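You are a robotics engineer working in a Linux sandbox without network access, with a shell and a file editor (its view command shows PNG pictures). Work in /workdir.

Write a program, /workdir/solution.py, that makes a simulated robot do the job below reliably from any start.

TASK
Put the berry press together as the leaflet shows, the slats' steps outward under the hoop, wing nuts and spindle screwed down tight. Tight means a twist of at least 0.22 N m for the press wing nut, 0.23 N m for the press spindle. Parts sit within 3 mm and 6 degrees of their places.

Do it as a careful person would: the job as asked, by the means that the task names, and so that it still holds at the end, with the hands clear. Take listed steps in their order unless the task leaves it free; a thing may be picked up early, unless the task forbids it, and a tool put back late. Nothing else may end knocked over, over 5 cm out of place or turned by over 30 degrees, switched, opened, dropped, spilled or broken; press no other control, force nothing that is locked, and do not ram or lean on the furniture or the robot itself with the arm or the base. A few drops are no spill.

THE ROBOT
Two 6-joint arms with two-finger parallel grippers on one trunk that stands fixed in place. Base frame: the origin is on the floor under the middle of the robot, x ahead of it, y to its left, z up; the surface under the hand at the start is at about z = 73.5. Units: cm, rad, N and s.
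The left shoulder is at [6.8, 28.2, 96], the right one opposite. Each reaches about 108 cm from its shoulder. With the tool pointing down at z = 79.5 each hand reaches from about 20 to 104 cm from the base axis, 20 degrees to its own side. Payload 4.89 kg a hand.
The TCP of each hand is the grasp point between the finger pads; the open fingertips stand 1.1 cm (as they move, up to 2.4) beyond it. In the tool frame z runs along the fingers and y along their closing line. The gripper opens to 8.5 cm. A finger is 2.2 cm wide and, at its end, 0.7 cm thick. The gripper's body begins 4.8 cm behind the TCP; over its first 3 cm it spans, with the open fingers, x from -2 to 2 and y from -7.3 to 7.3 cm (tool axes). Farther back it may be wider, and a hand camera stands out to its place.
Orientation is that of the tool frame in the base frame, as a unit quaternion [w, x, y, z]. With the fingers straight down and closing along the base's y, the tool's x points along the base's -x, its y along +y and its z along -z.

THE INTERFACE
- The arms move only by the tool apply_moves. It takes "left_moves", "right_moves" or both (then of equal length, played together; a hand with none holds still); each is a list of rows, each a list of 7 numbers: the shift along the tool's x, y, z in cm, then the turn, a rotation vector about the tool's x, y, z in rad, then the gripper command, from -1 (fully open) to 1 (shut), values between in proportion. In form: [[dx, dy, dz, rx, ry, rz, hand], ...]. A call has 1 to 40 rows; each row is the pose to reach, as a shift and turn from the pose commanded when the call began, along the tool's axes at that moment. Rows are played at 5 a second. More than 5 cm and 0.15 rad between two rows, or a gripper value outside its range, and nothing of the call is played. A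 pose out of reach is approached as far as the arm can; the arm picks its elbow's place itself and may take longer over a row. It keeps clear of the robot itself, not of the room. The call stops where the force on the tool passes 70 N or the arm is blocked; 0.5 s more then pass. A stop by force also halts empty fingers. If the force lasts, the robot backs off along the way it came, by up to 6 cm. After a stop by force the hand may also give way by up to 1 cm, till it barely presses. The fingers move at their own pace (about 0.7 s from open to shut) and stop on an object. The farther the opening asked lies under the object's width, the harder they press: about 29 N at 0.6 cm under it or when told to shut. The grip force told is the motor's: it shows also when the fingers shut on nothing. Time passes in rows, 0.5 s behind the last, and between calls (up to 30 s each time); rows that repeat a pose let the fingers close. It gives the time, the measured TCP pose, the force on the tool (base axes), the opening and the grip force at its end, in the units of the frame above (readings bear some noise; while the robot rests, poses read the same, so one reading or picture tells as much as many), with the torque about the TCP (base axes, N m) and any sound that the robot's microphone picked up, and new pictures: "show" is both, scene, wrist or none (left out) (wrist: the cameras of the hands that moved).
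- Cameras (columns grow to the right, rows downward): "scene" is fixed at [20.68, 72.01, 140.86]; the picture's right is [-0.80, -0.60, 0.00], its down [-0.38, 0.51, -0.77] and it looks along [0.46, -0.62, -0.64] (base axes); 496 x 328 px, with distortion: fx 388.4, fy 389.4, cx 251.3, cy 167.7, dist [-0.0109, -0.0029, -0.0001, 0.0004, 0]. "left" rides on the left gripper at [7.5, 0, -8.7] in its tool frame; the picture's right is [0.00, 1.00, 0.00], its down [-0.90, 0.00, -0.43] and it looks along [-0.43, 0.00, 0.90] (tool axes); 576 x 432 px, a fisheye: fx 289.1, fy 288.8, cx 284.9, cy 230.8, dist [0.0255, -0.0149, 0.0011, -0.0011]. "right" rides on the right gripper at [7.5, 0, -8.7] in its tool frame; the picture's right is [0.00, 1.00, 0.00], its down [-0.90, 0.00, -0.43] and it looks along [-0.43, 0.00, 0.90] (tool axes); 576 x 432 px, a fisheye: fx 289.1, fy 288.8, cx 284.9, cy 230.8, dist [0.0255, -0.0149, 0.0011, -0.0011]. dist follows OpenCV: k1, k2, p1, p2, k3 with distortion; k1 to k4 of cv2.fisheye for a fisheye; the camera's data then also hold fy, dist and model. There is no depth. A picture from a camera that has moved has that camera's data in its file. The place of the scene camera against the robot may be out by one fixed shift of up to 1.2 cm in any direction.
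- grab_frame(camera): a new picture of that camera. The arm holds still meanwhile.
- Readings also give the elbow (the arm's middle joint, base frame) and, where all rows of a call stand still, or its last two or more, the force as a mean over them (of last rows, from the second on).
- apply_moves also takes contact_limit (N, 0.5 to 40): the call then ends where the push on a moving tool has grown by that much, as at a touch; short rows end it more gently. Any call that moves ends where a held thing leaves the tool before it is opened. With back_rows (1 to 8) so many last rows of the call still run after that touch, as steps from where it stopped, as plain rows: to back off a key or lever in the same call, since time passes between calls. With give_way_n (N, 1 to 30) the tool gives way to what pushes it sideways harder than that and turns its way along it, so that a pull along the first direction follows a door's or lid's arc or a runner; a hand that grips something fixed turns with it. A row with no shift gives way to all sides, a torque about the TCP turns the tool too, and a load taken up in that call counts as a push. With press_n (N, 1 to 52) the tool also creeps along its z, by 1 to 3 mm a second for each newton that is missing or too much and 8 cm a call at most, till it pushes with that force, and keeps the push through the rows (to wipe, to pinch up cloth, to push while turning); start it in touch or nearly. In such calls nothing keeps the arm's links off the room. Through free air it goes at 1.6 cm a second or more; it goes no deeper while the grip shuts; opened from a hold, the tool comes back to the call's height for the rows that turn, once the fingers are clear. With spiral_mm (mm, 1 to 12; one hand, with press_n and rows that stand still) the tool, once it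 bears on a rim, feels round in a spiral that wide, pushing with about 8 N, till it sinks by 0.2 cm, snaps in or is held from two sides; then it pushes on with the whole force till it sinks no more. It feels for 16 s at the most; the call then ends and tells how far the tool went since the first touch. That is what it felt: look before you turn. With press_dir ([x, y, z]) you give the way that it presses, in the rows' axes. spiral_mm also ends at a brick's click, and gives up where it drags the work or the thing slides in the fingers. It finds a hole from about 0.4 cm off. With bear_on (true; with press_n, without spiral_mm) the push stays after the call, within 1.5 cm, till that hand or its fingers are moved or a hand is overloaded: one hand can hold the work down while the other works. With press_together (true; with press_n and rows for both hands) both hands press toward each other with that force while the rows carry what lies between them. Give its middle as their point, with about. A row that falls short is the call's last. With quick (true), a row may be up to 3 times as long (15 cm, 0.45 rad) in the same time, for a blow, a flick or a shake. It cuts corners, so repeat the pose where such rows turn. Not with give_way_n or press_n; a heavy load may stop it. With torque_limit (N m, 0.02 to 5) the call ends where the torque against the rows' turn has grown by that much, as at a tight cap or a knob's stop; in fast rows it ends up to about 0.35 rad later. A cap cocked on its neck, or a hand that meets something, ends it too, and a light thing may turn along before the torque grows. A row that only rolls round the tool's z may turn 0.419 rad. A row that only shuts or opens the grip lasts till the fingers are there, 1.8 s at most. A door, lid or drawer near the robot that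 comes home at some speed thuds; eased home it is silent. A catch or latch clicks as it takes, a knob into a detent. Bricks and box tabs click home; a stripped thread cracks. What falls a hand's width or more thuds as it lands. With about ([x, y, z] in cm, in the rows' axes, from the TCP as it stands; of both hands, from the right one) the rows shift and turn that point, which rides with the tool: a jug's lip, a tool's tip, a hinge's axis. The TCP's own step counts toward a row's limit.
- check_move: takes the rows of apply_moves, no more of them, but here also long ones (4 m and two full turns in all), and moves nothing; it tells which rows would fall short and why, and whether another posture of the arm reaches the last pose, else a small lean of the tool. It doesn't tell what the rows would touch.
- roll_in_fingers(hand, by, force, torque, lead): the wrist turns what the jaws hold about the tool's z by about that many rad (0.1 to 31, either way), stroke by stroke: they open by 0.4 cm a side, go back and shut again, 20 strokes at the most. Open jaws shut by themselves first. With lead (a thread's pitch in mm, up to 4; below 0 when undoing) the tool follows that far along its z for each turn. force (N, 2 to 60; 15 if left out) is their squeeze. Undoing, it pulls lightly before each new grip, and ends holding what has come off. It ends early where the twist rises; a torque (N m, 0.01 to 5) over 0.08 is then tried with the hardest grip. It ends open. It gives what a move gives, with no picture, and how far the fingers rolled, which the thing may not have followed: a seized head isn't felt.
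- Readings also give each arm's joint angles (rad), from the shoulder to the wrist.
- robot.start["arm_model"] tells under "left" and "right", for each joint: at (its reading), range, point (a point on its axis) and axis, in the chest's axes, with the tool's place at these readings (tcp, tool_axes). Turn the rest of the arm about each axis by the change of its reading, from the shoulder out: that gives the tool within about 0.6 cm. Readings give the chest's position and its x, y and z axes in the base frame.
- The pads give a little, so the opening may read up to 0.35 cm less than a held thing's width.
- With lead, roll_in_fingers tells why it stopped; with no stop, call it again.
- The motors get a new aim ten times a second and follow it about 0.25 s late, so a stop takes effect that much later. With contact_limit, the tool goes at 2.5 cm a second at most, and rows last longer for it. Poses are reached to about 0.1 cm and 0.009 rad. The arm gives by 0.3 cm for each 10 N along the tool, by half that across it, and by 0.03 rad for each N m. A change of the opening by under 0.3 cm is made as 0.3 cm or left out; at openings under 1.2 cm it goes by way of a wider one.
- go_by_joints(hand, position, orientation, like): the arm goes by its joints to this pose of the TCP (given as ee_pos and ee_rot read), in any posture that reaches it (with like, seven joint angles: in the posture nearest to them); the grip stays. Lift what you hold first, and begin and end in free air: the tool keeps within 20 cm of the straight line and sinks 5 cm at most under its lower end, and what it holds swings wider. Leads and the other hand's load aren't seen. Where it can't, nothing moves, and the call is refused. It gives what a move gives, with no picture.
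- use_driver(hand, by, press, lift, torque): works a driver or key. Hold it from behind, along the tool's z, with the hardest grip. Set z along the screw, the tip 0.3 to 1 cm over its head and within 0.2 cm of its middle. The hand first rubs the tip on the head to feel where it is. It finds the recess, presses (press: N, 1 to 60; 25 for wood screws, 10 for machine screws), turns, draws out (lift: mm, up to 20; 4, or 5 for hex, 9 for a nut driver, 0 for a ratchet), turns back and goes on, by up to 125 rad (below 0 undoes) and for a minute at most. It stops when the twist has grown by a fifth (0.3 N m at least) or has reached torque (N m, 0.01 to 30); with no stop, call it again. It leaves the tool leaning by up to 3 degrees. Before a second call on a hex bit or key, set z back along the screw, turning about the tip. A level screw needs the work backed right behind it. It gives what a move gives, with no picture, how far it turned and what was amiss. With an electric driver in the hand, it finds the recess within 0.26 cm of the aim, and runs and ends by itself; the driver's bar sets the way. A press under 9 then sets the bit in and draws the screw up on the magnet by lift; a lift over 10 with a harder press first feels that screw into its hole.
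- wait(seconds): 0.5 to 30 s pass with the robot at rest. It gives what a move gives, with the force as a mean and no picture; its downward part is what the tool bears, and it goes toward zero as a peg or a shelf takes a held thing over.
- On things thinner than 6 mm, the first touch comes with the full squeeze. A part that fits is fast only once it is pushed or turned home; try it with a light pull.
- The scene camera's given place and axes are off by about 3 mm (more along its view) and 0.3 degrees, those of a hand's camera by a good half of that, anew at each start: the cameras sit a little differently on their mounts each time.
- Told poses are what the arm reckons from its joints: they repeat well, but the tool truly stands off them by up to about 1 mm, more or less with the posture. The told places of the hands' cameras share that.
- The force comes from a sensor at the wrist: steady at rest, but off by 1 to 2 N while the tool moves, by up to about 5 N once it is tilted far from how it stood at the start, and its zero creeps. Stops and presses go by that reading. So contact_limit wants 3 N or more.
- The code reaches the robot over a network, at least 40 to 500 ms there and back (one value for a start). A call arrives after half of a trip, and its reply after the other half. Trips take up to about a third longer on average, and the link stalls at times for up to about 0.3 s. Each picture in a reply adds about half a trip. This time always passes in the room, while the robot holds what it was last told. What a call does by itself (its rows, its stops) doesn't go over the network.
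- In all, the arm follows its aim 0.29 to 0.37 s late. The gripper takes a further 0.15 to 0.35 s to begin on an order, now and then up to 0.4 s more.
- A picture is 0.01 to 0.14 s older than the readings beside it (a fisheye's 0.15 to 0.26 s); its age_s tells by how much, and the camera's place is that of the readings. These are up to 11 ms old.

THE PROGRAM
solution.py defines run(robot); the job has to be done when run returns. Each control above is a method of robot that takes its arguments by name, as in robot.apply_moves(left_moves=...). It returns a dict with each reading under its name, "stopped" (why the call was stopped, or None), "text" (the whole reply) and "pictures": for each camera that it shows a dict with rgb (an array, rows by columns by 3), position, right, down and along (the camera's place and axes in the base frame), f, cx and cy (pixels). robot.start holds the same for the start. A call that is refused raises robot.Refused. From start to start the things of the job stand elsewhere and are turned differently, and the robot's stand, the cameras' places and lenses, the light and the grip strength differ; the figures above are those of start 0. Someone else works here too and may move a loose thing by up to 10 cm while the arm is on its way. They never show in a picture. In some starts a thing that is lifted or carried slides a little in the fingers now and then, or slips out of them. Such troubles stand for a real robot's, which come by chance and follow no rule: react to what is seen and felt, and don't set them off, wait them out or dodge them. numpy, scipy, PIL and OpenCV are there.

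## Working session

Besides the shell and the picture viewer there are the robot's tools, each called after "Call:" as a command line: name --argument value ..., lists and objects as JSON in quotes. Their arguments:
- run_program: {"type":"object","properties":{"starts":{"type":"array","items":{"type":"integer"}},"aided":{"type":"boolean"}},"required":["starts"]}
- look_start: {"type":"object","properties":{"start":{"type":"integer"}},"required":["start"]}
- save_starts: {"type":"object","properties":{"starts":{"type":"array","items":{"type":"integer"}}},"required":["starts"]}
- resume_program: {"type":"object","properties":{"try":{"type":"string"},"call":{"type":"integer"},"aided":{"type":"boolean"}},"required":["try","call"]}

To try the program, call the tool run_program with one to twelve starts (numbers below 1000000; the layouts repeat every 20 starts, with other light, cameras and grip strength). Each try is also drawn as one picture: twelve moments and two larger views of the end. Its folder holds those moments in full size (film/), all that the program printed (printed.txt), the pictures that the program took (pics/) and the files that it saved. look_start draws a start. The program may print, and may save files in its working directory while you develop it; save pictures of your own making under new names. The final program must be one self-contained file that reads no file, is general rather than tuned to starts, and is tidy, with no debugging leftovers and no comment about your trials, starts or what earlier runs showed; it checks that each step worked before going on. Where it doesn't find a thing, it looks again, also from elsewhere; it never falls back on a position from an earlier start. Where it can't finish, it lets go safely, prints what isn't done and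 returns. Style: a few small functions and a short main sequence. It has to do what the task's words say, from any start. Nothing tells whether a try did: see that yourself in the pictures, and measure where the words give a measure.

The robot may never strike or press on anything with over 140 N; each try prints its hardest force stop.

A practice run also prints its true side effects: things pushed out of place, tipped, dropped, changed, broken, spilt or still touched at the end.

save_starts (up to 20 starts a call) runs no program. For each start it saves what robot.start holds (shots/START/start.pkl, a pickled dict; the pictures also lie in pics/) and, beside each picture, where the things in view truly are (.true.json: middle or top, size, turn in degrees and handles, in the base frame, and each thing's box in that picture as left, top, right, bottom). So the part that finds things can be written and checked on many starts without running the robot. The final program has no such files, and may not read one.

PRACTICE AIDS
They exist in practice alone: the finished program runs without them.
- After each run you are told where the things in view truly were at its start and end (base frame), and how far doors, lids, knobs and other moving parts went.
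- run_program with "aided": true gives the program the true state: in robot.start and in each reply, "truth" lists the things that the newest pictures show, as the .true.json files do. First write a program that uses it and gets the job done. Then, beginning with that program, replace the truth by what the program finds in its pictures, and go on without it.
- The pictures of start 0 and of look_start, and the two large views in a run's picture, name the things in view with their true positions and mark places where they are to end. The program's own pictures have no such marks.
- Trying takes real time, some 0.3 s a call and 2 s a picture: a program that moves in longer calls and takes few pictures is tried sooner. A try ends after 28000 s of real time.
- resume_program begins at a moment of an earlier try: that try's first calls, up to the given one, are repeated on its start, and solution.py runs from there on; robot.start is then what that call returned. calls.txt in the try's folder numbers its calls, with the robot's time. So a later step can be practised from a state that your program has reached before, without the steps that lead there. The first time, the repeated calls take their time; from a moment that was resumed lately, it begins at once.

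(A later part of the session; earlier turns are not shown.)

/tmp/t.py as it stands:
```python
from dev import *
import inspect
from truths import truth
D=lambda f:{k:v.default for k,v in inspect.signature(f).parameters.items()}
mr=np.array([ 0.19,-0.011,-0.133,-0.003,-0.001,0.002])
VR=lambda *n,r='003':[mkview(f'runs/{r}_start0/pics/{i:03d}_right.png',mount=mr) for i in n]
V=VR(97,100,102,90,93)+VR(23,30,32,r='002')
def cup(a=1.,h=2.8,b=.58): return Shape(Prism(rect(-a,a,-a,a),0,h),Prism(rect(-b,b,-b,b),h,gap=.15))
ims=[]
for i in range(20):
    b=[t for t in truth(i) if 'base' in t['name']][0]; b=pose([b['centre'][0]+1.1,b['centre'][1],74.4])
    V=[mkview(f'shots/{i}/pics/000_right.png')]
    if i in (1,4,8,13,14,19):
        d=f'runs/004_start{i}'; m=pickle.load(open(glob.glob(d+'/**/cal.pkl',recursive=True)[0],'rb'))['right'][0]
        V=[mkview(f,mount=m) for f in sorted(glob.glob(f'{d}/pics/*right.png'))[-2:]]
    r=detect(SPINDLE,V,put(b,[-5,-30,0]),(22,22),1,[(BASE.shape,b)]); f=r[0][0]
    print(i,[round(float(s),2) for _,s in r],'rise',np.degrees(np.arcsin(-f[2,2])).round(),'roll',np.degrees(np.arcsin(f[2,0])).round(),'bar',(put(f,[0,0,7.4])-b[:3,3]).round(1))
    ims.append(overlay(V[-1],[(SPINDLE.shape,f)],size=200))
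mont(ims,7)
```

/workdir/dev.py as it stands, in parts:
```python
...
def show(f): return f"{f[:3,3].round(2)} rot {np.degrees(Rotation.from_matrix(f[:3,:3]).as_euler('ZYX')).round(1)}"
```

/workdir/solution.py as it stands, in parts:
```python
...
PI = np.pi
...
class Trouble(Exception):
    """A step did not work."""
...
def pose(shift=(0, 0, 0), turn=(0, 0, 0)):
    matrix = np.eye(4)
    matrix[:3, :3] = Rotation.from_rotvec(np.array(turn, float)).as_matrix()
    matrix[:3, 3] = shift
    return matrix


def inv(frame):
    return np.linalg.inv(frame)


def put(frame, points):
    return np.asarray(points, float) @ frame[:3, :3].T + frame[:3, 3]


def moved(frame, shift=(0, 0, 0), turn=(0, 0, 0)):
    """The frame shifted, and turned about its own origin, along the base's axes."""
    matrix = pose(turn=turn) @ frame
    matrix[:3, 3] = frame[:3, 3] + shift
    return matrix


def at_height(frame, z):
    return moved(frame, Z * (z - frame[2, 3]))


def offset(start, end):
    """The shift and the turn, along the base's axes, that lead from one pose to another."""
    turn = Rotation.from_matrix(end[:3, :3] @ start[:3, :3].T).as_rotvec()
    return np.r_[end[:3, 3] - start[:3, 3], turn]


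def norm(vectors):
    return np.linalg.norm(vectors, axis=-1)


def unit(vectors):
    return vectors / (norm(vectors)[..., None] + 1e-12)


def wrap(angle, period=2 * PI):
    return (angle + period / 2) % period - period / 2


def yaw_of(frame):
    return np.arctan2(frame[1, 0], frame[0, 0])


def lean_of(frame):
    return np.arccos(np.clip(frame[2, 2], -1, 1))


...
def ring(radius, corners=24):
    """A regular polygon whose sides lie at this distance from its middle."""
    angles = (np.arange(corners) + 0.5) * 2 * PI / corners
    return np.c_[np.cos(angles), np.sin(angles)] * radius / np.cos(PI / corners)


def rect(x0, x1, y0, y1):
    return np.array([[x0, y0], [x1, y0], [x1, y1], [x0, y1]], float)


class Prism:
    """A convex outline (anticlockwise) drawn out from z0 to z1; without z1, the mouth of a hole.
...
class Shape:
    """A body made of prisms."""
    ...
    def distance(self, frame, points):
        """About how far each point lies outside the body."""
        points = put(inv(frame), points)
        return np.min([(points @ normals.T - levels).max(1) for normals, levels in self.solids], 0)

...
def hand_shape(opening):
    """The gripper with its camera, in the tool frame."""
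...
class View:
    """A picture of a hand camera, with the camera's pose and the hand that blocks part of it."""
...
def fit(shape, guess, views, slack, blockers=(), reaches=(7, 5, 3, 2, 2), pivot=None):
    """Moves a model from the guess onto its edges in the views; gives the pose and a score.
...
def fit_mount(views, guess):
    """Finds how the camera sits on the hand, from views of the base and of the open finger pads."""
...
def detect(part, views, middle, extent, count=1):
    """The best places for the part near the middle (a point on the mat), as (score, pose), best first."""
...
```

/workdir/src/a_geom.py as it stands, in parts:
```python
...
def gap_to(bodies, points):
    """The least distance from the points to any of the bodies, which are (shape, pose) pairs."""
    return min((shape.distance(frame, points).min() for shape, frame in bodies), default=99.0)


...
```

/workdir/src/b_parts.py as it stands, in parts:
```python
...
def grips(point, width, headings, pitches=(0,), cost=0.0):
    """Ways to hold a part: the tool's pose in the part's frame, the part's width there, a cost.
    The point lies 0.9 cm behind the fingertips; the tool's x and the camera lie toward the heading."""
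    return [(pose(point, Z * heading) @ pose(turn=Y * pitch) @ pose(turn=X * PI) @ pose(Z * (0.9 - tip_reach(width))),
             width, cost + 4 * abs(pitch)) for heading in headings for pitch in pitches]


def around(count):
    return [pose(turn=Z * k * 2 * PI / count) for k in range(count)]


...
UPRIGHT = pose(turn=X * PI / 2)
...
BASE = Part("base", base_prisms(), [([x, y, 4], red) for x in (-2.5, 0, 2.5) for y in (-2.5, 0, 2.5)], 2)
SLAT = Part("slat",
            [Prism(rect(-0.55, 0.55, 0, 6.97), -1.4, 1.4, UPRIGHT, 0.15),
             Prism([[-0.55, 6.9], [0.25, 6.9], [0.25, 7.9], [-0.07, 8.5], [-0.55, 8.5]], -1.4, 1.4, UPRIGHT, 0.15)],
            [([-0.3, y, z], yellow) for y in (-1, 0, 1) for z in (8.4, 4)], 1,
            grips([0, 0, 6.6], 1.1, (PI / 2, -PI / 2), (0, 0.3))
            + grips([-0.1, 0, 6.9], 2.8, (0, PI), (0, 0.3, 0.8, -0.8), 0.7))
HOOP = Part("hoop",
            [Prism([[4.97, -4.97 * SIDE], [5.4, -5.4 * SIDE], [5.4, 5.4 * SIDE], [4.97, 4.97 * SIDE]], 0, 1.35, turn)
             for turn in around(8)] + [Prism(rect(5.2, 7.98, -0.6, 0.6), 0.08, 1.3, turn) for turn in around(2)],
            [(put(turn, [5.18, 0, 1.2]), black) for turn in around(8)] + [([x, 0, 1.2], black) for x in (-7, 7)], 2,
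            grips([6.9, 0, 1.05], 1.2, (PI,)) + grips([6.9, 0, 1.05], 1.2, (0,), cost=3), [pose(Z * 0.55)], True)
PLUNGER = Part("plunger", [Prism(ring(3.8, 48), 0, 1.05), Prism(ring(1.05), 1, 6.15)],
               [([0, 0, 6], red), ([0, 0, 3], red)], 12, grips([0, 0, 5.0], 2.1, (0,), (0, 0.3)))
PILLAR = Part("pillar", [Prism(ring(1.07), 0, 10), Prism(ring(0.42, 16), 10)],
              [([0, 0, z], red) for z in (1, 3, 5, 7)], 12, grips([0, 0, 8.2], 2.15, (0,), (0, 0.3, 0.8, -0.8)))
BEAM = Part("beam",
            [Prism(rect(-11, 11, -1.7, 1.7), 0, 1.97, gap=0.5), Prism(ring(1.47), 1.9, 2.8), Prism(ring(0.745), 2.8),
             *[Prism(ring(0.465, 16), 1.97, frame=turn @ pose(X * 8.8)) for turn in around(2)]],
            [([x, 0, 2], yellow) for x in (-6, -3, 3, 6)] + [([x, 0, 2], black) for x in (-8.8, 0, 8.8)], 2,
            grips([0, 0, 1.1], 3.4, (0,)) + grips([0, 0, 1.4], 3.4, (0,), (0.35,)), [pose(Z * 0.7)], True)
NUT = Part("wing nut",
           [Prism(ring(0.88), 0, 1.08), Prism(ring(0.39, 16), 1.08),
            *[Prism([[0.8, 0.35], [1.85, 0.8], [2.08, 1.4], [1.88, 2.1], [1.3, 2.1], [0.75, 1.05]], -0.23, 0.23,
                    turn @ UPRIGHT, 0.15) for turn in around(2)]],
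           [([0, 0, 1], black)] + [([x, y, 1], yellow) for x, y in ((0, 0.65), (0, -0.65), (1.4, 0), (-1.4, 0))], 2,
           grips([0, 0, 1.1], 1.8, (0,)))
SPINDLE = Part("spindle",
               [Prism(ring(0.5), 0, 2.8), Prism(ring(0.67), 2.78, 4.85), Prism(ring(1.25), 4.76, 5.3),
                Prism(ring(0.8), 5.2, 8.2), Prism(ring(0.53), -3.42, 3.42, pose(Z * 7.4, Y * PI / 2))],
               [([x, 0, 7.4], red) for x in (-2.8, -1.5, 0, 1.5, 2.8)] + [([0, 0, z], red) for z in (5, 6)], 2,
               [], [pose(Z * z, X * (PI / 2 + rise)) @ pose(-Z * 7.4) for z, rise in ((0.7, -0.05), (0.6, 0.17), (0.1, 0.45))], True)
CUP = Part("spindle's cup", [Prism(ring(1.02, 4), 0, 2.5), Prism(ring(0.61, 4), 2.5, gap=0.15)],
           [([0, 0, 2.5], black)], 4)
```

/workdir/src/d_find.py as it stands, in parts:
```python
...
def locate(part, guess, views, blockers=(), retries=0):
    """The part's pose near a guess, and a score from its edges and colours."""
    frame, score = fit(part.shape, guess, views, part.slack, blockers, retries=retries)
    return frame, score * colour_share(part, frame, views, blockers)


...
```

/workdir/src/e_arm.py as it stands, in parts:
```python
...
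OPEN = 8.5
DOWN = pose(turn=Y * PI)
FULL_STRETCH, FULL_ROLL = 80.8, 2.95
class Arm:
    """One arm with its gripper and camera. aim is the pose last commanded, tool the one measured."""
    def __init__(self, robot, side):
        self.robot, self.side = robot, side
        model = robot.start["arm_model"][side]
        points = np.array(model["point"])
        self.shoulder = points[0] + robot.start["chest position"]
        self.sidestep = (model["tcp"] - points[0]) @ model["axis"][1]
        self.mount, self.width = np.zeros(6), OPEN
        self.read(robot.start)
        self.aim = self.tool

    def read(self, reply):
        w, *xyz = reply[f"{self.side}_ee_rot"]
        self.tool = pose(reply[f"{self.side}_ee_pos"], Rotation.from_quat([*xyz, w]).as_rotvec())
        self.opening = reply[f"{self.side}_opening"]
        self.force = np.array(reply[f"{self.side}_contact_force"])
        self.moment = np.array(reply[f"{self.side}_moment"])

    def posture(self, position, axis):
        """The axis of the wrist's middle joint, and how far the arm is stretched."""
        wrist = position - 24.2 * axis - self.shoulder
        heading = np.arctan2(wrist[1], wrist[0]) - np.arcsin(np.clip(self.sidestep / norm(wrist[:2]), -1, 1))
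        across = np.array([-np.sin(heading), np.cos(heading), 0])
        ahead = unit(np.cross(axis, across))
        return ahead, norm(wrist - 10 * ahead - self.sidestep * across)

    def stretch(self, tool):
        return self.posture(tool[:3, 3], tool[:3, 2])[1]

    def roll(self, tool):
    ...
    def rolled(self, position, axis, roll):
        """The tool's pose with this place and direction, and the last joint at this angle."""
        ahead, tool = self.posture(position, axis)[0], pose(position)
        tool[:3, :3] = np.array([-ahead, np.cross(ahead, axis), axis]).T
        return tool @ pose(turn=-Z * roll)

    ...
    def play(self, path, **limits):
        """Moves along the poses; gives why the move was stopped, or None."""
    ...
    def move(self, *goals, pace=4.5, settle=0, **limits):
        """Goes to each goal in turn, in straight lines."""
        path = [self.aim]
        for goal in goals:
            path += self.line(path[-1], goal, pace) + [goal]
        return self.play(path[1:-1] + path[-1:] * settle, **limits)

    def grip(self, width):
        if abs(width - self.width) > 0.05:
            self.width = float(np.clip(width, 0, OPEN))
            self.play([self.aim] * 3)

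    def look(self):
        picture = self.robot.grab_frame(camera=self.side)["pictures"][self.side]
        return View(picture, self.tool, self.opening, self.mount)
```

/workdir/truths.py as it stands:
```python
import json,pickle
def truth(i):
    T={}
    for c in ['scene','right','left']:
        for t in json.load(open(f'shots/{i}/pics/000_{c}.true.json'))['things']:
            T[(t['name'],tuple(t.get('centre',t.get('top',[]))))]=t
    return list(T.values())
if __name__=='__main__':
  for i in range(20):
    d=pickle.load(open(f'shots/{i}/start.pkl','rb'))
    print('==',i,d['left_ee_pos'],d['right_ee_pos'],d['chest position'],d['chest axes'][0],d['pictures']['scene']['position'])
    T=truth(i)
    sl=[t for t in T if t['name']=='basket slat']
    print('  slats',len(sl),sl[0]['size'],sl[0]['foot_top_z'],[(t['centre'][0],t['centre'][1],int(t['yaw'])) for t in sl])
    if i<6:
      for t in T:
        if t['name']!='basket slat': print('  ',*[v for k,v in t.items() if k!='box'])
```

View /tmp/m.png

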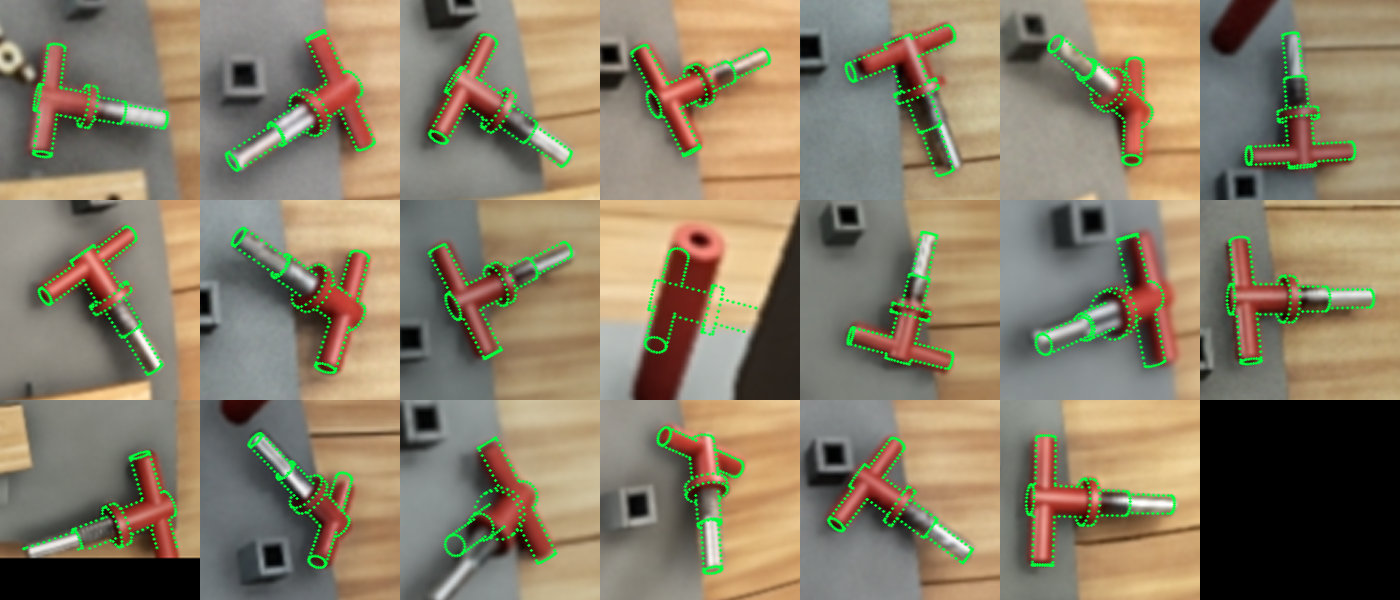

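```bash
cd /workdir
cat > build.py <<'E'
import sys,glob
mode=sys.argv[1]
s=''.join(open(f).read() for f in sorted(glob.glob('/workdir/src/[a-z]_*.py')))
if mode=='final':
    s=''.join(l for l in s.splitlines(True) if not l.strip().startswith('DBG(')).rstrip()+'\n'
else:
    s+=open('/workdir/src/debug.py').read()
    for f in sys.argv[2:]: s+=open(f).read()
compile(s,'solution.py','exec')
open('/workdir/solution.py','w').write(s); print(len(s.splitlines()),'lines')
E
cat > src/debug.py <<'E'

import pickle, time, traceback
np.set_printoptions(precision=2, suppress=True, linewidth=220)
_LOG, _VIEWS, _STATES, _N = [], [], {}, {'calls': 0, 't': 0, 'truth': None, 'bench': None}
def _fmt(x):
    if isinstance(x, np.ndarray) and x.shape == (4, 4):
        return f"{x[:3,3].round(2)}r{np.degrees(Rotation.from_matrix(x[:3,:3]).as_euler('ZYX')).round(1)}"
    if isinstance(x, np.ndarray) and x.shape == (6,): return f"{x[:3].round(2)}d{np.degrees(x[3:]).round(1)}"
    if isinstance(x, (float, np.floating)): return f"{x:.2f}"
    return str(x)
def DBG(*a):
    line = f"c{_N['calls']} v{len(_VIEWS)-1} " + ' '.join(' '.join(map(_fmt, a)).split()).replace('[ ', '[').replace(' ]', ']')
    open('log.txt', 'a').write(line + '\n')
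def _state(b):
    names = {v: k for k, v in globals().items() if isinstance(v, Part)}
    return dict(base=b.base.tolist(), fitted=[(names[p], f.tolist()) for p, f in b.fitted], loose=[(names[t.part], t.frame.tolist()) for t in b.loose],
                arms=[dict(mount=a.mount.tolist(), width=a.width, aim=a.aim.tolist(), load=a.load and (names[a.load.part], a.load.frame.tolist())) for a in b.arms])
def _restore(b, s):
    b.base = np.array(s['base']); b.fitted = [(globals()[n], np.array(f)) for n, f in s['fitted']]
    b.loose = [Thing(globals()[n], np.array(f)) for n, f in s['loose']]
    for a, d in zip(b.arms, s['arms']):
        a.mount[:] = d['mount']; a.width = d['width']; a.aim = np.array(d['aim'])
        a.load = d['load'] and Thing(globals()[d['load'][0]], np.array(d['load'][1]))
class _Spy:
    def __init__(s, robot): s._r = robot; s.start = robot.start; s.Refused = robot.Refused
    def __getattr__(s, name):
        def call(**kw):
            b = _N['bench']
            if b is not None and getattr(b, 'base', None) is not None: _STATES[_N['calls']] = _state(b)
            r = getattr(s._r, name)(**kw)
            _N['calls'] += 1
            if r.get('truth'): _N['truth'] = r['truth']
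            if name != 'grab_frame':
                extra = [l for l in r['text'].splitlines() if not l.startswith(('t:', 'left_', 'right_', 'chest', 'left joints', 'right joints')) and 'changed by as much as was asked' not in l]
                if extra: DBG('TEXT', extra)
                side = 'left' if 'left_moves' in kw or kw.get('hand') == 'left' else 'right'
                open('calls_log.txt', 'a').write(f"c{_N['calls']} t{r.get('t')} {name} {side} n{len(kw.get(side+'_moves', []))} { {k: v for k, v in kw.items() if 'moves' not in k} } p{r.get(side+'_ee_pos')} q{r.get(side+'_joint angles', [0])[-1]} f{r.get(side+'_contact_force')} m{r.get(side+'_moment')} o{r.get(side+'_opening')} g{r.get(side+'_finger_force')} {(r.get('stopped') or '')[:70]}\n")
            return r
        return call
_look = Arm.look
def _look2(self):
    v = _look(self)
    _VIEWS.append(dict(side=self.side, told=v.told, tool=v.tool, opening=self.opening, mount=self.mount, call=_N['calls']))
    return v
Arm.look = _look2
_init = Bench.__init__
def _init2(self, robot): _N['bench'] = self; _init(self, robot)
Bench.__init__ = _init2
_main = run
def run(robot):
    t = time.time(); c = time.process_time()
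    try: _main(_Spy(robot))
    except Exception: DBG('CRASH', traceback.format_exc()); raise
    finally:
        DBG('END real', time.time() - t, 'cpu', time.process_time() - c)
        if _N['bench'] is not None and getattr(_N['bench'], 'base', None) is not None: _STATES[_N['calls']] = _state(_N['bench'])
        pickle.dump(dict(views=_VIEWS, states=_STATES), open('dbg.pkl', 'wb'))
E
python3 - <<'E'
s=open('src/e_arm.py').read()
s=s.replace("self.mount, self.width = np.zeros(6), OPEN","self.mount, self.width, self.load = np.zeros(6), OPEN, None")
s=s.replace('''    def stretch(self, tool):
        return self.posture(tool[:3, 3], tool[:3, 2])[1]
''','''    def strain(self, tool):
        """0 for an easy pose, rising toward the arm's limits, infinite beyond them."""
        ahead, stretch = self.posture(tool[:3, 3], tool[:3, 2])
        sideways = abs(np.cross(Z, unit((tool[:3, 3] - self.shoulder) * [1, 1, 0])) @ tool[:3, 2])
        roll = abs(self.roll(tool))
        if stretch > FULL_STRETCH or stretch < 22 or roll > FULL_ROLL or sideways > 0.8:
            return np.inf
        return max(0, stretch - 78.5) * 0.5 + max(0, roll - 2.4) * 2 + 0.05 * roll
''')
s=s.replace("ahead, stretch = self.posture(tool[:3, 3], tool[:3, 2])\n        side","stretch = self.posture(tool[:3, 3], tool[:3, 2])[1]\n        side")
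open('src/e_arm.py','w').write(s)
s=open('src/b_parts.py').read()
s=s.replace("""               [], [pose(Z * z""","""               [hold for heading in np.r_[PI / 2, -PI / 2] for roll in (0, 0.25, -0.25) for pitch in (0.9, 1.15, 1.4)
                for hold in collar_grips(heading + roll, pitch)],
               [pose(Z * z""")
s=s.replace('''def around(count)''','''def collar_grips(heading, pitch):
    """Grips on the spindle's collar, slanting over its handle, with the camera on either side."""
    [(tool, width, cost)] = grips([0, 0, 5.03], 2.5, [heading], [pitch])
    return [(tool @ pose([0.35, 0, -0.2]) @ turn, width, cost) for turn in around(2)]


def around(count)''')
s=s.rstrip()+'''

# The leaflet's steps: the part, its places on the base, and how far it is let down into them.
SLOTS = [turn @ pose([4.64, 0, 2.7]) for turn in around(8)]
STEPS = [(SLAT, [SLOTS[k] for k in (6, 2, 7, 0, 1, 5, 3, 4)], 1.4),
         (HOOP, [pose(Z * 9.67)], 1.55),
         (PLUNGER, [pose(Z * 4.05)], 7.2),
         (PILLAR, [pose([0, y, 2.5]) for y in (8.8, -8.8)], 13.7),
         (BEAM, [pose(Z * 12.5, Z * PI / 2)], 3.7),
         (NUT, [pose([0, y, 14.5]) for y in (8.8, -8.8)], 1.7),
         (SPINDLE, [pose(Z * 10.54)], 4.76)]


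'''
open('src/b_parts.py','w').write(s)
E
cat > src/f_bench.py <<'E'
# ---------------------------------------------------------------- the bench

SURE = 0.47
WRIST = Shape(Prism(ring(4, 12), -26, -8, gap=1), Prism(rect(5.5, 11, -2.5, 2.5), -12.5, -7.8, gap=0.7),
              Prism(rect(-6, -3, -2.5, 2.5), -12.7, -7.6, gap=0.7))
LEAFLET_ZONE = Shape(Prism([[12, -1], [40, -1], [40, 30], [24, 30]], -28, 24, UPRIGHT, 3))


class Thing:
    """A part with its pose: on the bench, or in the tool frame while it is held."""

    def __init__(self, part, frame):
        self.part, self.frame = part, frame


class Bench:
    """Both arms and all that is known: the base's pose, the parts fitted on it, the loose things."""

    def __init__(self, robot):
        self.robot, self.arms = robot, [Arm(robot, "left"), Arm(robot, "right")]
        self.base, self.fitted, self.loose = None, [], []

    def press(self):
        return [(BASE.shape, self.base)] + [(part.shape, self.base @ place) for part, place in self.fitted]

    def bodies(self, but=None):
        return self.press() + [(thing.part.shape, thing.frame) for thing in self.loose if thing is not but]

    def raised(self, tool, load=None):
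        """The pose, lifted if need be till the hand and its load pass over everything."""
        ceiling = max(put(frame, shape.points)[:, 2].max() for shape, frame in self.press()) + 1.2
        points = [rect_points, WRIST.points] + ([put(load.frame, load.part.shape.points)] if load else [])
        return moved(tool, Z * max(0, ceiling - put(tool, np.vstack(points))[:, 2].min()))

    def clearance(self, tool, opening, bodies):
        """The least gap between the hand and the bodies, here and on the way down to here."""
        gaps, near = [9.0], bodies + [(LEAFLET_ZONE, self.base)]
        near = [body for body in near if body[0].distance(body[1], put(tool, [[0, 0, -6]]))[0] < 16]
        for shape in (hand_shape(opening), WRIST) if near else ():
            others = np.vstack([put(frame, other.points[::2]) for other, frame in near])
            gaps.append(gap_to(near, put(tool, shape.points[::3])))
            gaps += [shape.distance(moved(tool, Z * rise), others).min() for rise in (0, 3, 6)]
        return min(gaps)

    def pose_cost(self, arm, tool, opening, load, bodies):
        """How awkward it is to bring the hand down to this pose; infinite where it can't be done."""
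        cost = max(arm.strain(tool), arm.strain(self.raised(tool, load)))
        wrist = put(tool, -Z * 24.2) - 10 * arm.posture(tool[:3, 3], tool[:3, 2])[0]
        if cost == np.inf or min(wrist[2] - 8, put(tool, WRIST.points)[:, 2].min()) < self.base[2, 3] + 1:
            return np.inf
        gap = self.clearance(tool, opening, bodies)
        return cost + 3 * lean_of(tool @ DOWN) ** 2 + 4 * max(0, 0.8 - gap) + 100 * max(0, 0.1 - gap)

    def travel(self, arm, goal):
        """Takes the hand up, across and down to the goal, with the other arm out of the way."""
        for other in self.arms:
            if other is not arm:
                self.park(other)
        self.cross(arm, goal)

    def park(self, arm):
        rest = pose(arm.shoulder * [1, 1.1, 1] + [40, 0, 10]) @ DOWN
        if norm(offset(arm.aim, rest)) > 1:
            self.cross(arm, rest)

    def cross(self, arm, goal):
        up, over = self.raised(arm.aim, arm.load), self.raised(goal, arm.load)
        level = [self.raised(tool, arm.load) for tool in arm.line(up, over, 4)]
        stop = arm.play(arm.line(arm.aim, up) + [up] + level + [over] + arm.line(over, goal, 3) + [goal])
        if stop:
            raise Trouble(f"the {arm.side} arm {stop}")

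    def look_from(self, arm, point, roll=0.0):
        """A view with the open hand over the point, or as near to it as the arm reaches."""
        while arm.posture(point, -Z)[1] > 78:
            point = point + unit((arm.shoulder - point) * [1, 1, 0])
        arm.width = OPEN
        self.travel(arm, arm.rolled(point, -Z, roll))
        return arm.look()

    def nearer_arm(self, point):
        return min(self.arms, key=lambda arm: norm(point - arm.shoulder))

    def find_base(self):
        """Finds the base from where the hands are, else from other places high over the table."""
        middle = np.array([66, 0, 74.4])
        for shift in (None, 0, -12, 12):
            for arm in self.arms if shift is not None else ():
                arm.move(at_height(arm.aim, 110), pose([58 + shift, 0.45 * arm.shoulder[1], 110]) @ DOWN, settle=1)
            found = detect(BASE, [arm.look() for arm in self.arms], middle, (28, 32))
            DBG('find base', [round(float(s), 2) for _, s in found])
            if found and found[0][1] > 0.42:
                self.base = pose(found[0][0][:3, 3], Z * wrap(yaw_of(found[0][0]), PI))
                return
        raise Trouble("the base was not found")

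    def calibrate(self, arm):
        """Measures the camera's mount, and the base with it, from views at four turns of the wrist."""
        for height in (22, 25, 28):
            views = [self.look_from(arm, put(self.base, Z * height), roll) for roll in (-2.3, -0.75, 0.75, 2.3)]
            arm.mount[:] = 0
            frame, score = fit_mount(views, locate(BASE, self.base, views, retries=2)[0])
            DBG('calibrated', arm.side, arm.mount, frame, score)
            if score > 0.5:
                self.base = pose(frame[:3, 3], Z * yaw_of(frame))
                return
        raise Trouble(f"the {arm.side} camera could not be calibrated")

    def survey(self, wanted, attempt=0):
        """Looks over both halves of the mat for the wanted parts, given with their numbers."""
        self.loose = [thing for thing in self.loose if thing.part not in wanted]
        shift = put(pose(turn=Z * 2.4 * attempt), X * 9 * min(attempt, 1))
        halves = [([self.look_from(arm, put(self.base, shift + [x, side * y, 25])) for x, y in ((-9, 20), (6, 35))],
                   put(self.base, [-6, side * 28, 0])) for arm, side in zip(self.arms, (1, -1))]
        for part, count in wanted.items():
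            found = [entry for views, middle in halves
                     for entry in detect(part, views, middle, (32, 38), count, self.bodies())]
            DBG('survey', part.name, sorted([round(float(s), 2) for _, s in found])[::-1][:count + 1])
            for frame, score in sorted(found, key=lambda entry: -entry[1]):
                if count and score > SURE and gap_to(self.bodies(), put(frame, [part.shape.heart])) > 0.3:
                    self.loose.append(Thing(part, frame))
                    count -= 1

    def refresh_base(self, view, arm):
        """Measures the base anew in a view from close by."""
        held = [(arm.load.part.shape, view.tool @ arm.load.frame)] if arm.load else []
        frame, score = fit(BASE.shape, self.base, [view], [0.5, 0.5, 0.001, 1e-4, 1e-4, 0.05], self.bodies()[1:] + held)
        DBG('  base', offset(self.base, frame), score)
        if score < 0.35:
            raise Trouble("the base is not where it was")
        self.base = frame


'''
E
sed -i "/^'''$/d; s/rect_points/FINGERTIPS/" src/f_bench.py
sed -i 's/^LEAFLET_ZONE = /FINGERTIPS = np.c_[rect(-1.1, 1.1, -5, 5), np.full(4, 2.45)]\nLEAFLET_ZONE = /' src/f_bench.py
cat > src/g_job.py <<'E'
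# ---------------------------------------------------------------- picking and placing

PICK_ROOM, RELEASE_ROOM = 1.8, 0.7


def alike(part, frame):
    return [frame @ turn for turn in around(part.turns)]


def best_of(options):
    return min(options, key=lambda option: option[0], default=(np.inf, None))


def plan_carry(bench, things, targets):
    """The easiest way to bring one of the things to one of the target poses:
    (cost, arm, thing, the tool's pose on the thing, its width there)."""
    options, part = [], things[0].part
    for arm in bench.arms:
        for hold, width, cost in sorted(part.holds, key=lambda entry: entry[2]):
            load = Thing(part, inv(hold))
            picks = [(bench.pose_cost(arm, frame @ hold, width + PICK_ROOM, load, bench.bodies(thing))
                      - 0.01 * norm(frame[:3, 3] - bench.base[:3, 3]), thing, inv(thing.frame) @ frame)
                     for thing in things for frame in alike(part, thing.frame) if cost < best_of(options)[0] + 0.5]
            pick_cost, *choice = best_of(picks)
            if cost + pick_cost < best_of(options)[0]:
                cost += pick_cost + best_target(bench, arm, load, width, targets)[0]
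                options.append((cost, arm, *choice, hold, width))
    return best_of(options)


def best_target(bench, arm, load, width, targets):
    return best_of((bench.pose_cost(arm, target @ inv(load.frame), width + RELEASE_ROOM, load, bench.press()), target)
                   for target in targets)


def pick(bench, arm, thing, turn, hold, width):
    """Looks at the thing from close by, grips it and lifts it."""
    part, frame = thing.part, thing.frame @ turn
    rise = Z * (put(frame, part.shape.points)[:, 2].max() + 1.5 - put(frame @ hold, FINGERTIPS)[:, 2].min())
    arm.width = width + PICK_ROOM
    bench.travel(arm, moved(frame @ hold, rise))
    thing.frame, score = locate(part, frame, [arm.look()], bench.bodies(thing), retries=2)
    DBG('pick', part.name, arm.side, thing.frame, offset(frame, thing.frame), score)
    if score < SURE:
        bench.loose.remove(thing)
        raise Trouble(f"the {part.name} is not where it was")
    tool = thing.frame @ hold
    arm.move(moved(tool, rise - Z))
    arm.move(tool, pace=0.4, contact_limit=6)
    short = offset(tool, arm.tool)[2]
    if short < 0.5:
        arm.grip(0)
    DBG('  gripped', offset(tool, arm.tool), arm.opening, arm.force)
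    if short >= 0.5 or abs(arm.opening + 0.1 - width) > 0.4:
        arm.grip(width + PICK_ROOM)
        bench.loose.remove(thing)
        raise Trouble(f"the fingers missed the {part.name}")
    bench.loose.remove(thing)
    arm.load = Thing(part, inv(moved(tool, Z * short)) @ thing.frame)
    arm.move(moved(arm.aim, Z * 3.5), pace=1, settle=1)
    measure_load(bench, arm, arm.look())


def measure_load(bench, arm, view):
    """Measures how the held part sits between the pads."""
    part = arm.load.part
    slack = [0.5, 0.03, 0.25, 0.01, 0.15, 0.01]
    frame, score = fit(part.shape, view.tool @ arm.load.frame, [view], slack, bench.bodies(),
                       view.tool @ pose(Z * 1.5), retries=3)
    DBG('  held', offset(arm.load.frame, inv(view.tool) @ frame), score, arm.opening)
    if score < 0.3 or arm.opening < 0.3:
        raise Trouble(f"the {part.name} is not in the fingers")
    arm.load.frame = inv(view.tool) @ frame


def line_up(bench, arm, place):
    """Brings the held part to a pose on the base, by sight."""
    bench.travel(arm, bench.base @ place @ inv(arm.load.frame))
    for _ in range(4):
        view = arm.look()
        measure_load(bench, arm, view)
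        bench.refresh_base(view, arm)
        miss = offset(arm.tool @ arm.load.frame, bench.base @ place)
        DBG('  miss', miss, 'lag', offset(arm.aim, arm.tool))
        goal = bench.base @ place @ inv(arm.load.frame)
        if norm(miss[:3]) < 0.15 and norm(miss[3:]) < 0.02:
            return goal
        arm.move(moved(goal, Z * 0.8), goal, settle=1)
    return goal


def lower(arm, seat, depth):
    """Lets the load down, gently at the mouth and at the seat; gives how far over the seat it stopped."""
    heights = [h for h in (depth - 0.5, 0.4) if 0.4 <= h < offset(seat, arm.aim)[2]] + [-0.5]
    path = [arm.aim]
    for height in heights:
        path += arm.line(path[-1], moved(seat, Z * height), 0.4 if height == 0.4 else 0.12)
    arm.play(path[1:], contact_limit=4)
    return offset(seat, arm.tool)[2]


def insert(bench, arm, place, depth):
    """Sets the held part into its place; where it lands on the rim, it tries close beside."""
    hover = line_up(bench, arm, moved(place, Z * (depth + 0.8)))
    sidesteps = [np.zeros(3)] + [put(turn, Y * r) for r, n in ((0.07, 4), (0.14, 8), (0.22, 8)) for turn in around(n)]
    for sidestep in sidesteps:
        seat = moved(hover, (bench.base @ place)[:3, :3] @ sidestep - Z * (depth + 0.8))
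        arm.move(moved(seat, Z * (depth + 0.6)))
        short = lower(arm, seat, depth)
        DBG('  lowered', sidestep, short, offset(seat @ arm.load.frame, arm.tool @ arm.load.frame), arm.force, arm.moment)
        if short < 0.4:
            return
    raise Trouble(f"the {arm.load.part.name} does not go into its place")


def let_go(arm):
    arm.grip(arm.opening + 0.15 + RELEASE_ROOM)
    arm.load = None
    arm.move(moved(arm.aim, Z * 4.5), pace=1.5, settle=1)


def check_place(bench, arm, part, place):
    view = arm.look()
    bench.fitted.append((part, place))
    bench.refresh_base(view, arm)
    frame, score = fit(part.shape, bench.base @ place, [view], [0.3, 0.3, 0.3, 0.05, 0.05, 0.05], bench.press()[:-1])
    DBG('  placed', offset(bench.base @ place, frame), score)


def fit_part(bench, part, place, depth):
    things = [thing for thing in bench.loose if thing.part is part]
    cost, arm, *choice = plan_carry(bench, things, alike(part, bench.base @ place))
    DBG('PLAN', part.name, cost, arm.side, choice[2], choice[3])
    pick(bench, arm, *choice)
    place = inv(bench.base) @ best_target(bench, arm, arm.load, arm.opening, alike(part, bench.base @ place))[1]
    insert(bench, arm, place, depth)
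    let_go(arm)
    check_place(bench, arm, part, place)


def run(robot):
    bench = Bench(robot)
    bench.find_base()
    for arm in bench.arms:
        bench.calibrate(arm)
    bench.survey({part: len(places) for part, places, _ in STEPS} | {CUP: 1})
    for part, places, depth in STEPS[:5]:
        for place in places:
            fit_part(bench, part, place, depth)
E
cat >> dev.py <<'E'
def DBG(*a): print(*[show(x) if isinstance(x,np.ndarray) and x.shape==(4,4) else x for x in a])
class Run:
    """a dev try: views and states by index"""
    def __init__(s,d):
        s.d=d; D=pickle.load(open(glob.glob(d+'/**/dbg.pkl',recursive=True)[0],'rb')); s.views,s.states=D['views'],D['states']
        s.files=[f for f in sorted(glob.glob(d+'/pics/*.png'),key=lambda f:int(os.path.basename(f).split('_')[0])) if 'scene' not in f][-len(s.views):]
    def view(s,i):
        m=s.views[i]; c=load(s.files[i]); assert np.allclose(c['position'],m['told'][:3,3],atol=.02)
        v=View(c,m['tool'],m['opening'],m['mount']); v.raw=c; return v
    def bench(s,call):
        st=s.states[max(k for k in s.states if k<=call)]; b=fake_bench(0)
        b.base=np.array(st['base']); b.fitted=[(globals()[n],np.array(f)) for n,f in st['fitted']]; b.loose=[Thing(globals()[n],np.array(f)) for n,f in st['loose']]
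        for a,d in zip(b.arms,st['arms']):
            a.mount[:]=d['mount']; a.width=d['width']; a.aim=np.array(d['aim']); a.load=d['load'] and Thing(globals()[d['load'][0]],np.array(d['load'][1]))
        return b
def fake_bench(i):
    class R: start=pickle.load(open(f'/workdir/shots/{i}/start.pkl','rb'))
    return Bench(R)
E
cat > /tmp/plan.py <<'E'
from dev import *
from truths import truth
NAMES={'basket slat':SLAT,'basket hoop':HOOP,'pressing plunger':PLUNGER,'press pillar':PILLAR,'press beam':BEAM,'press wing nut':NUT}
def setup(i):
    b=fake_bench(i)
    for t in truth(i):
        if 'base' in t['name']: b.base=pose([*t['centre'][:2],74.4],Z*np.radians(t['yaw']+90))@pose(X*1.1)
        else:
            p=NAMES[t['name']]; b.loose.append(Thing(p,pose(t['centre'],Z*np.radians(t['yaw']+(90 if p is HOOP else 0)))@pose(-Z*p.shape.heart[2])))
    return b
for i in (0,14,19):
    b=setup(i); o=f'{i}: '; t0=time.time()
    for part,places,depth in STEPS[:6]:
        for place in places:
            r=plan_carry(b,[t for t in b.loose if t.part is part],alike(part,b.base@place))
            if r[0]<np.inf:
                o+=f"{part.name[:3]} {r[0]:.1f}{r[1].side[0]} w{r[5]} p{lean_of(r[4]@DOWN):.1f}| "; b.loose.remove(r[2])
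            else: o+=part.name+' NONE| '
            b.fitted.append((part,place))
    print(o,round(time.time()-t0))
E
python3 - < /tmp/plan.py; python3 build.py dev
```

```text
0: sla 0.4l w2.8 p0.0| sla 0.4l w2.8 p0.0| sla 0.3l w1.1 p0.0| sla 0.3l w1.1 p0.0| sla 0.4l w1.1 p0.0| sla 0.4l w1.1 p0.0| sla 0.5l w1.1 p0.0| sla 0.5l w1.1 p0.0| hoo 0.4l w1.2 p0.0| plu -0.2r w2.1 p0.0| pil 0.7r w2.15 p0.0| pil 0.6r w2.15 p0.0| bea 2.0l w3.4 p0.0| win 1.9r w1.8 p0.0| win 1.9r w1.8 p0.0|  3
14: sla 0.4l w2.8 p0.0| sla 0.4l w2.8 p0.0| sla 0.3l w1.1 p0.0| sla 0.3l w1.1 p0.0| sla 0.4l w1.1 p0.0| sla 0.4l w1.1 p0.0| sla 0.5l w1.1 p0.0| sla 0.5l w1.1 p0.0| hoo 0.5l w1.2 p0.0| plu 3.9l w2.1 p0.3| pil 6.8l w2.15 p0.8| pil 0.8r w2.15 p0.0| bea -0.2l w3.4 p0.0| win 2.8l w1.8 p0.0| win 2.0r w1.8 p0.0|  3
19: sla 0.7r w2.8 p0.0| sla 0.4l w2.8 p0.0| sla 3.4r w1.1 p0.3| sla 2.7l w1.1 p0.3| sla 0.6l w1.1 p0.0| sla 0.3l w1.1 p0.0| sla 0.4l w1.1 p0.0| sla 0.4l w1.1 p0.0| hoo 0.5r w1.2 p0.0| plu -0.2l w2.1 p0.0| pil 0.6r w2.15 p0.0| pil 0.6r w2.15 p0.0| bea -0.2r w3.4 p0.0| win 2.0r w1.8 p0.0| win 17.4r w1.8 p0.0|  3
935 lines
```

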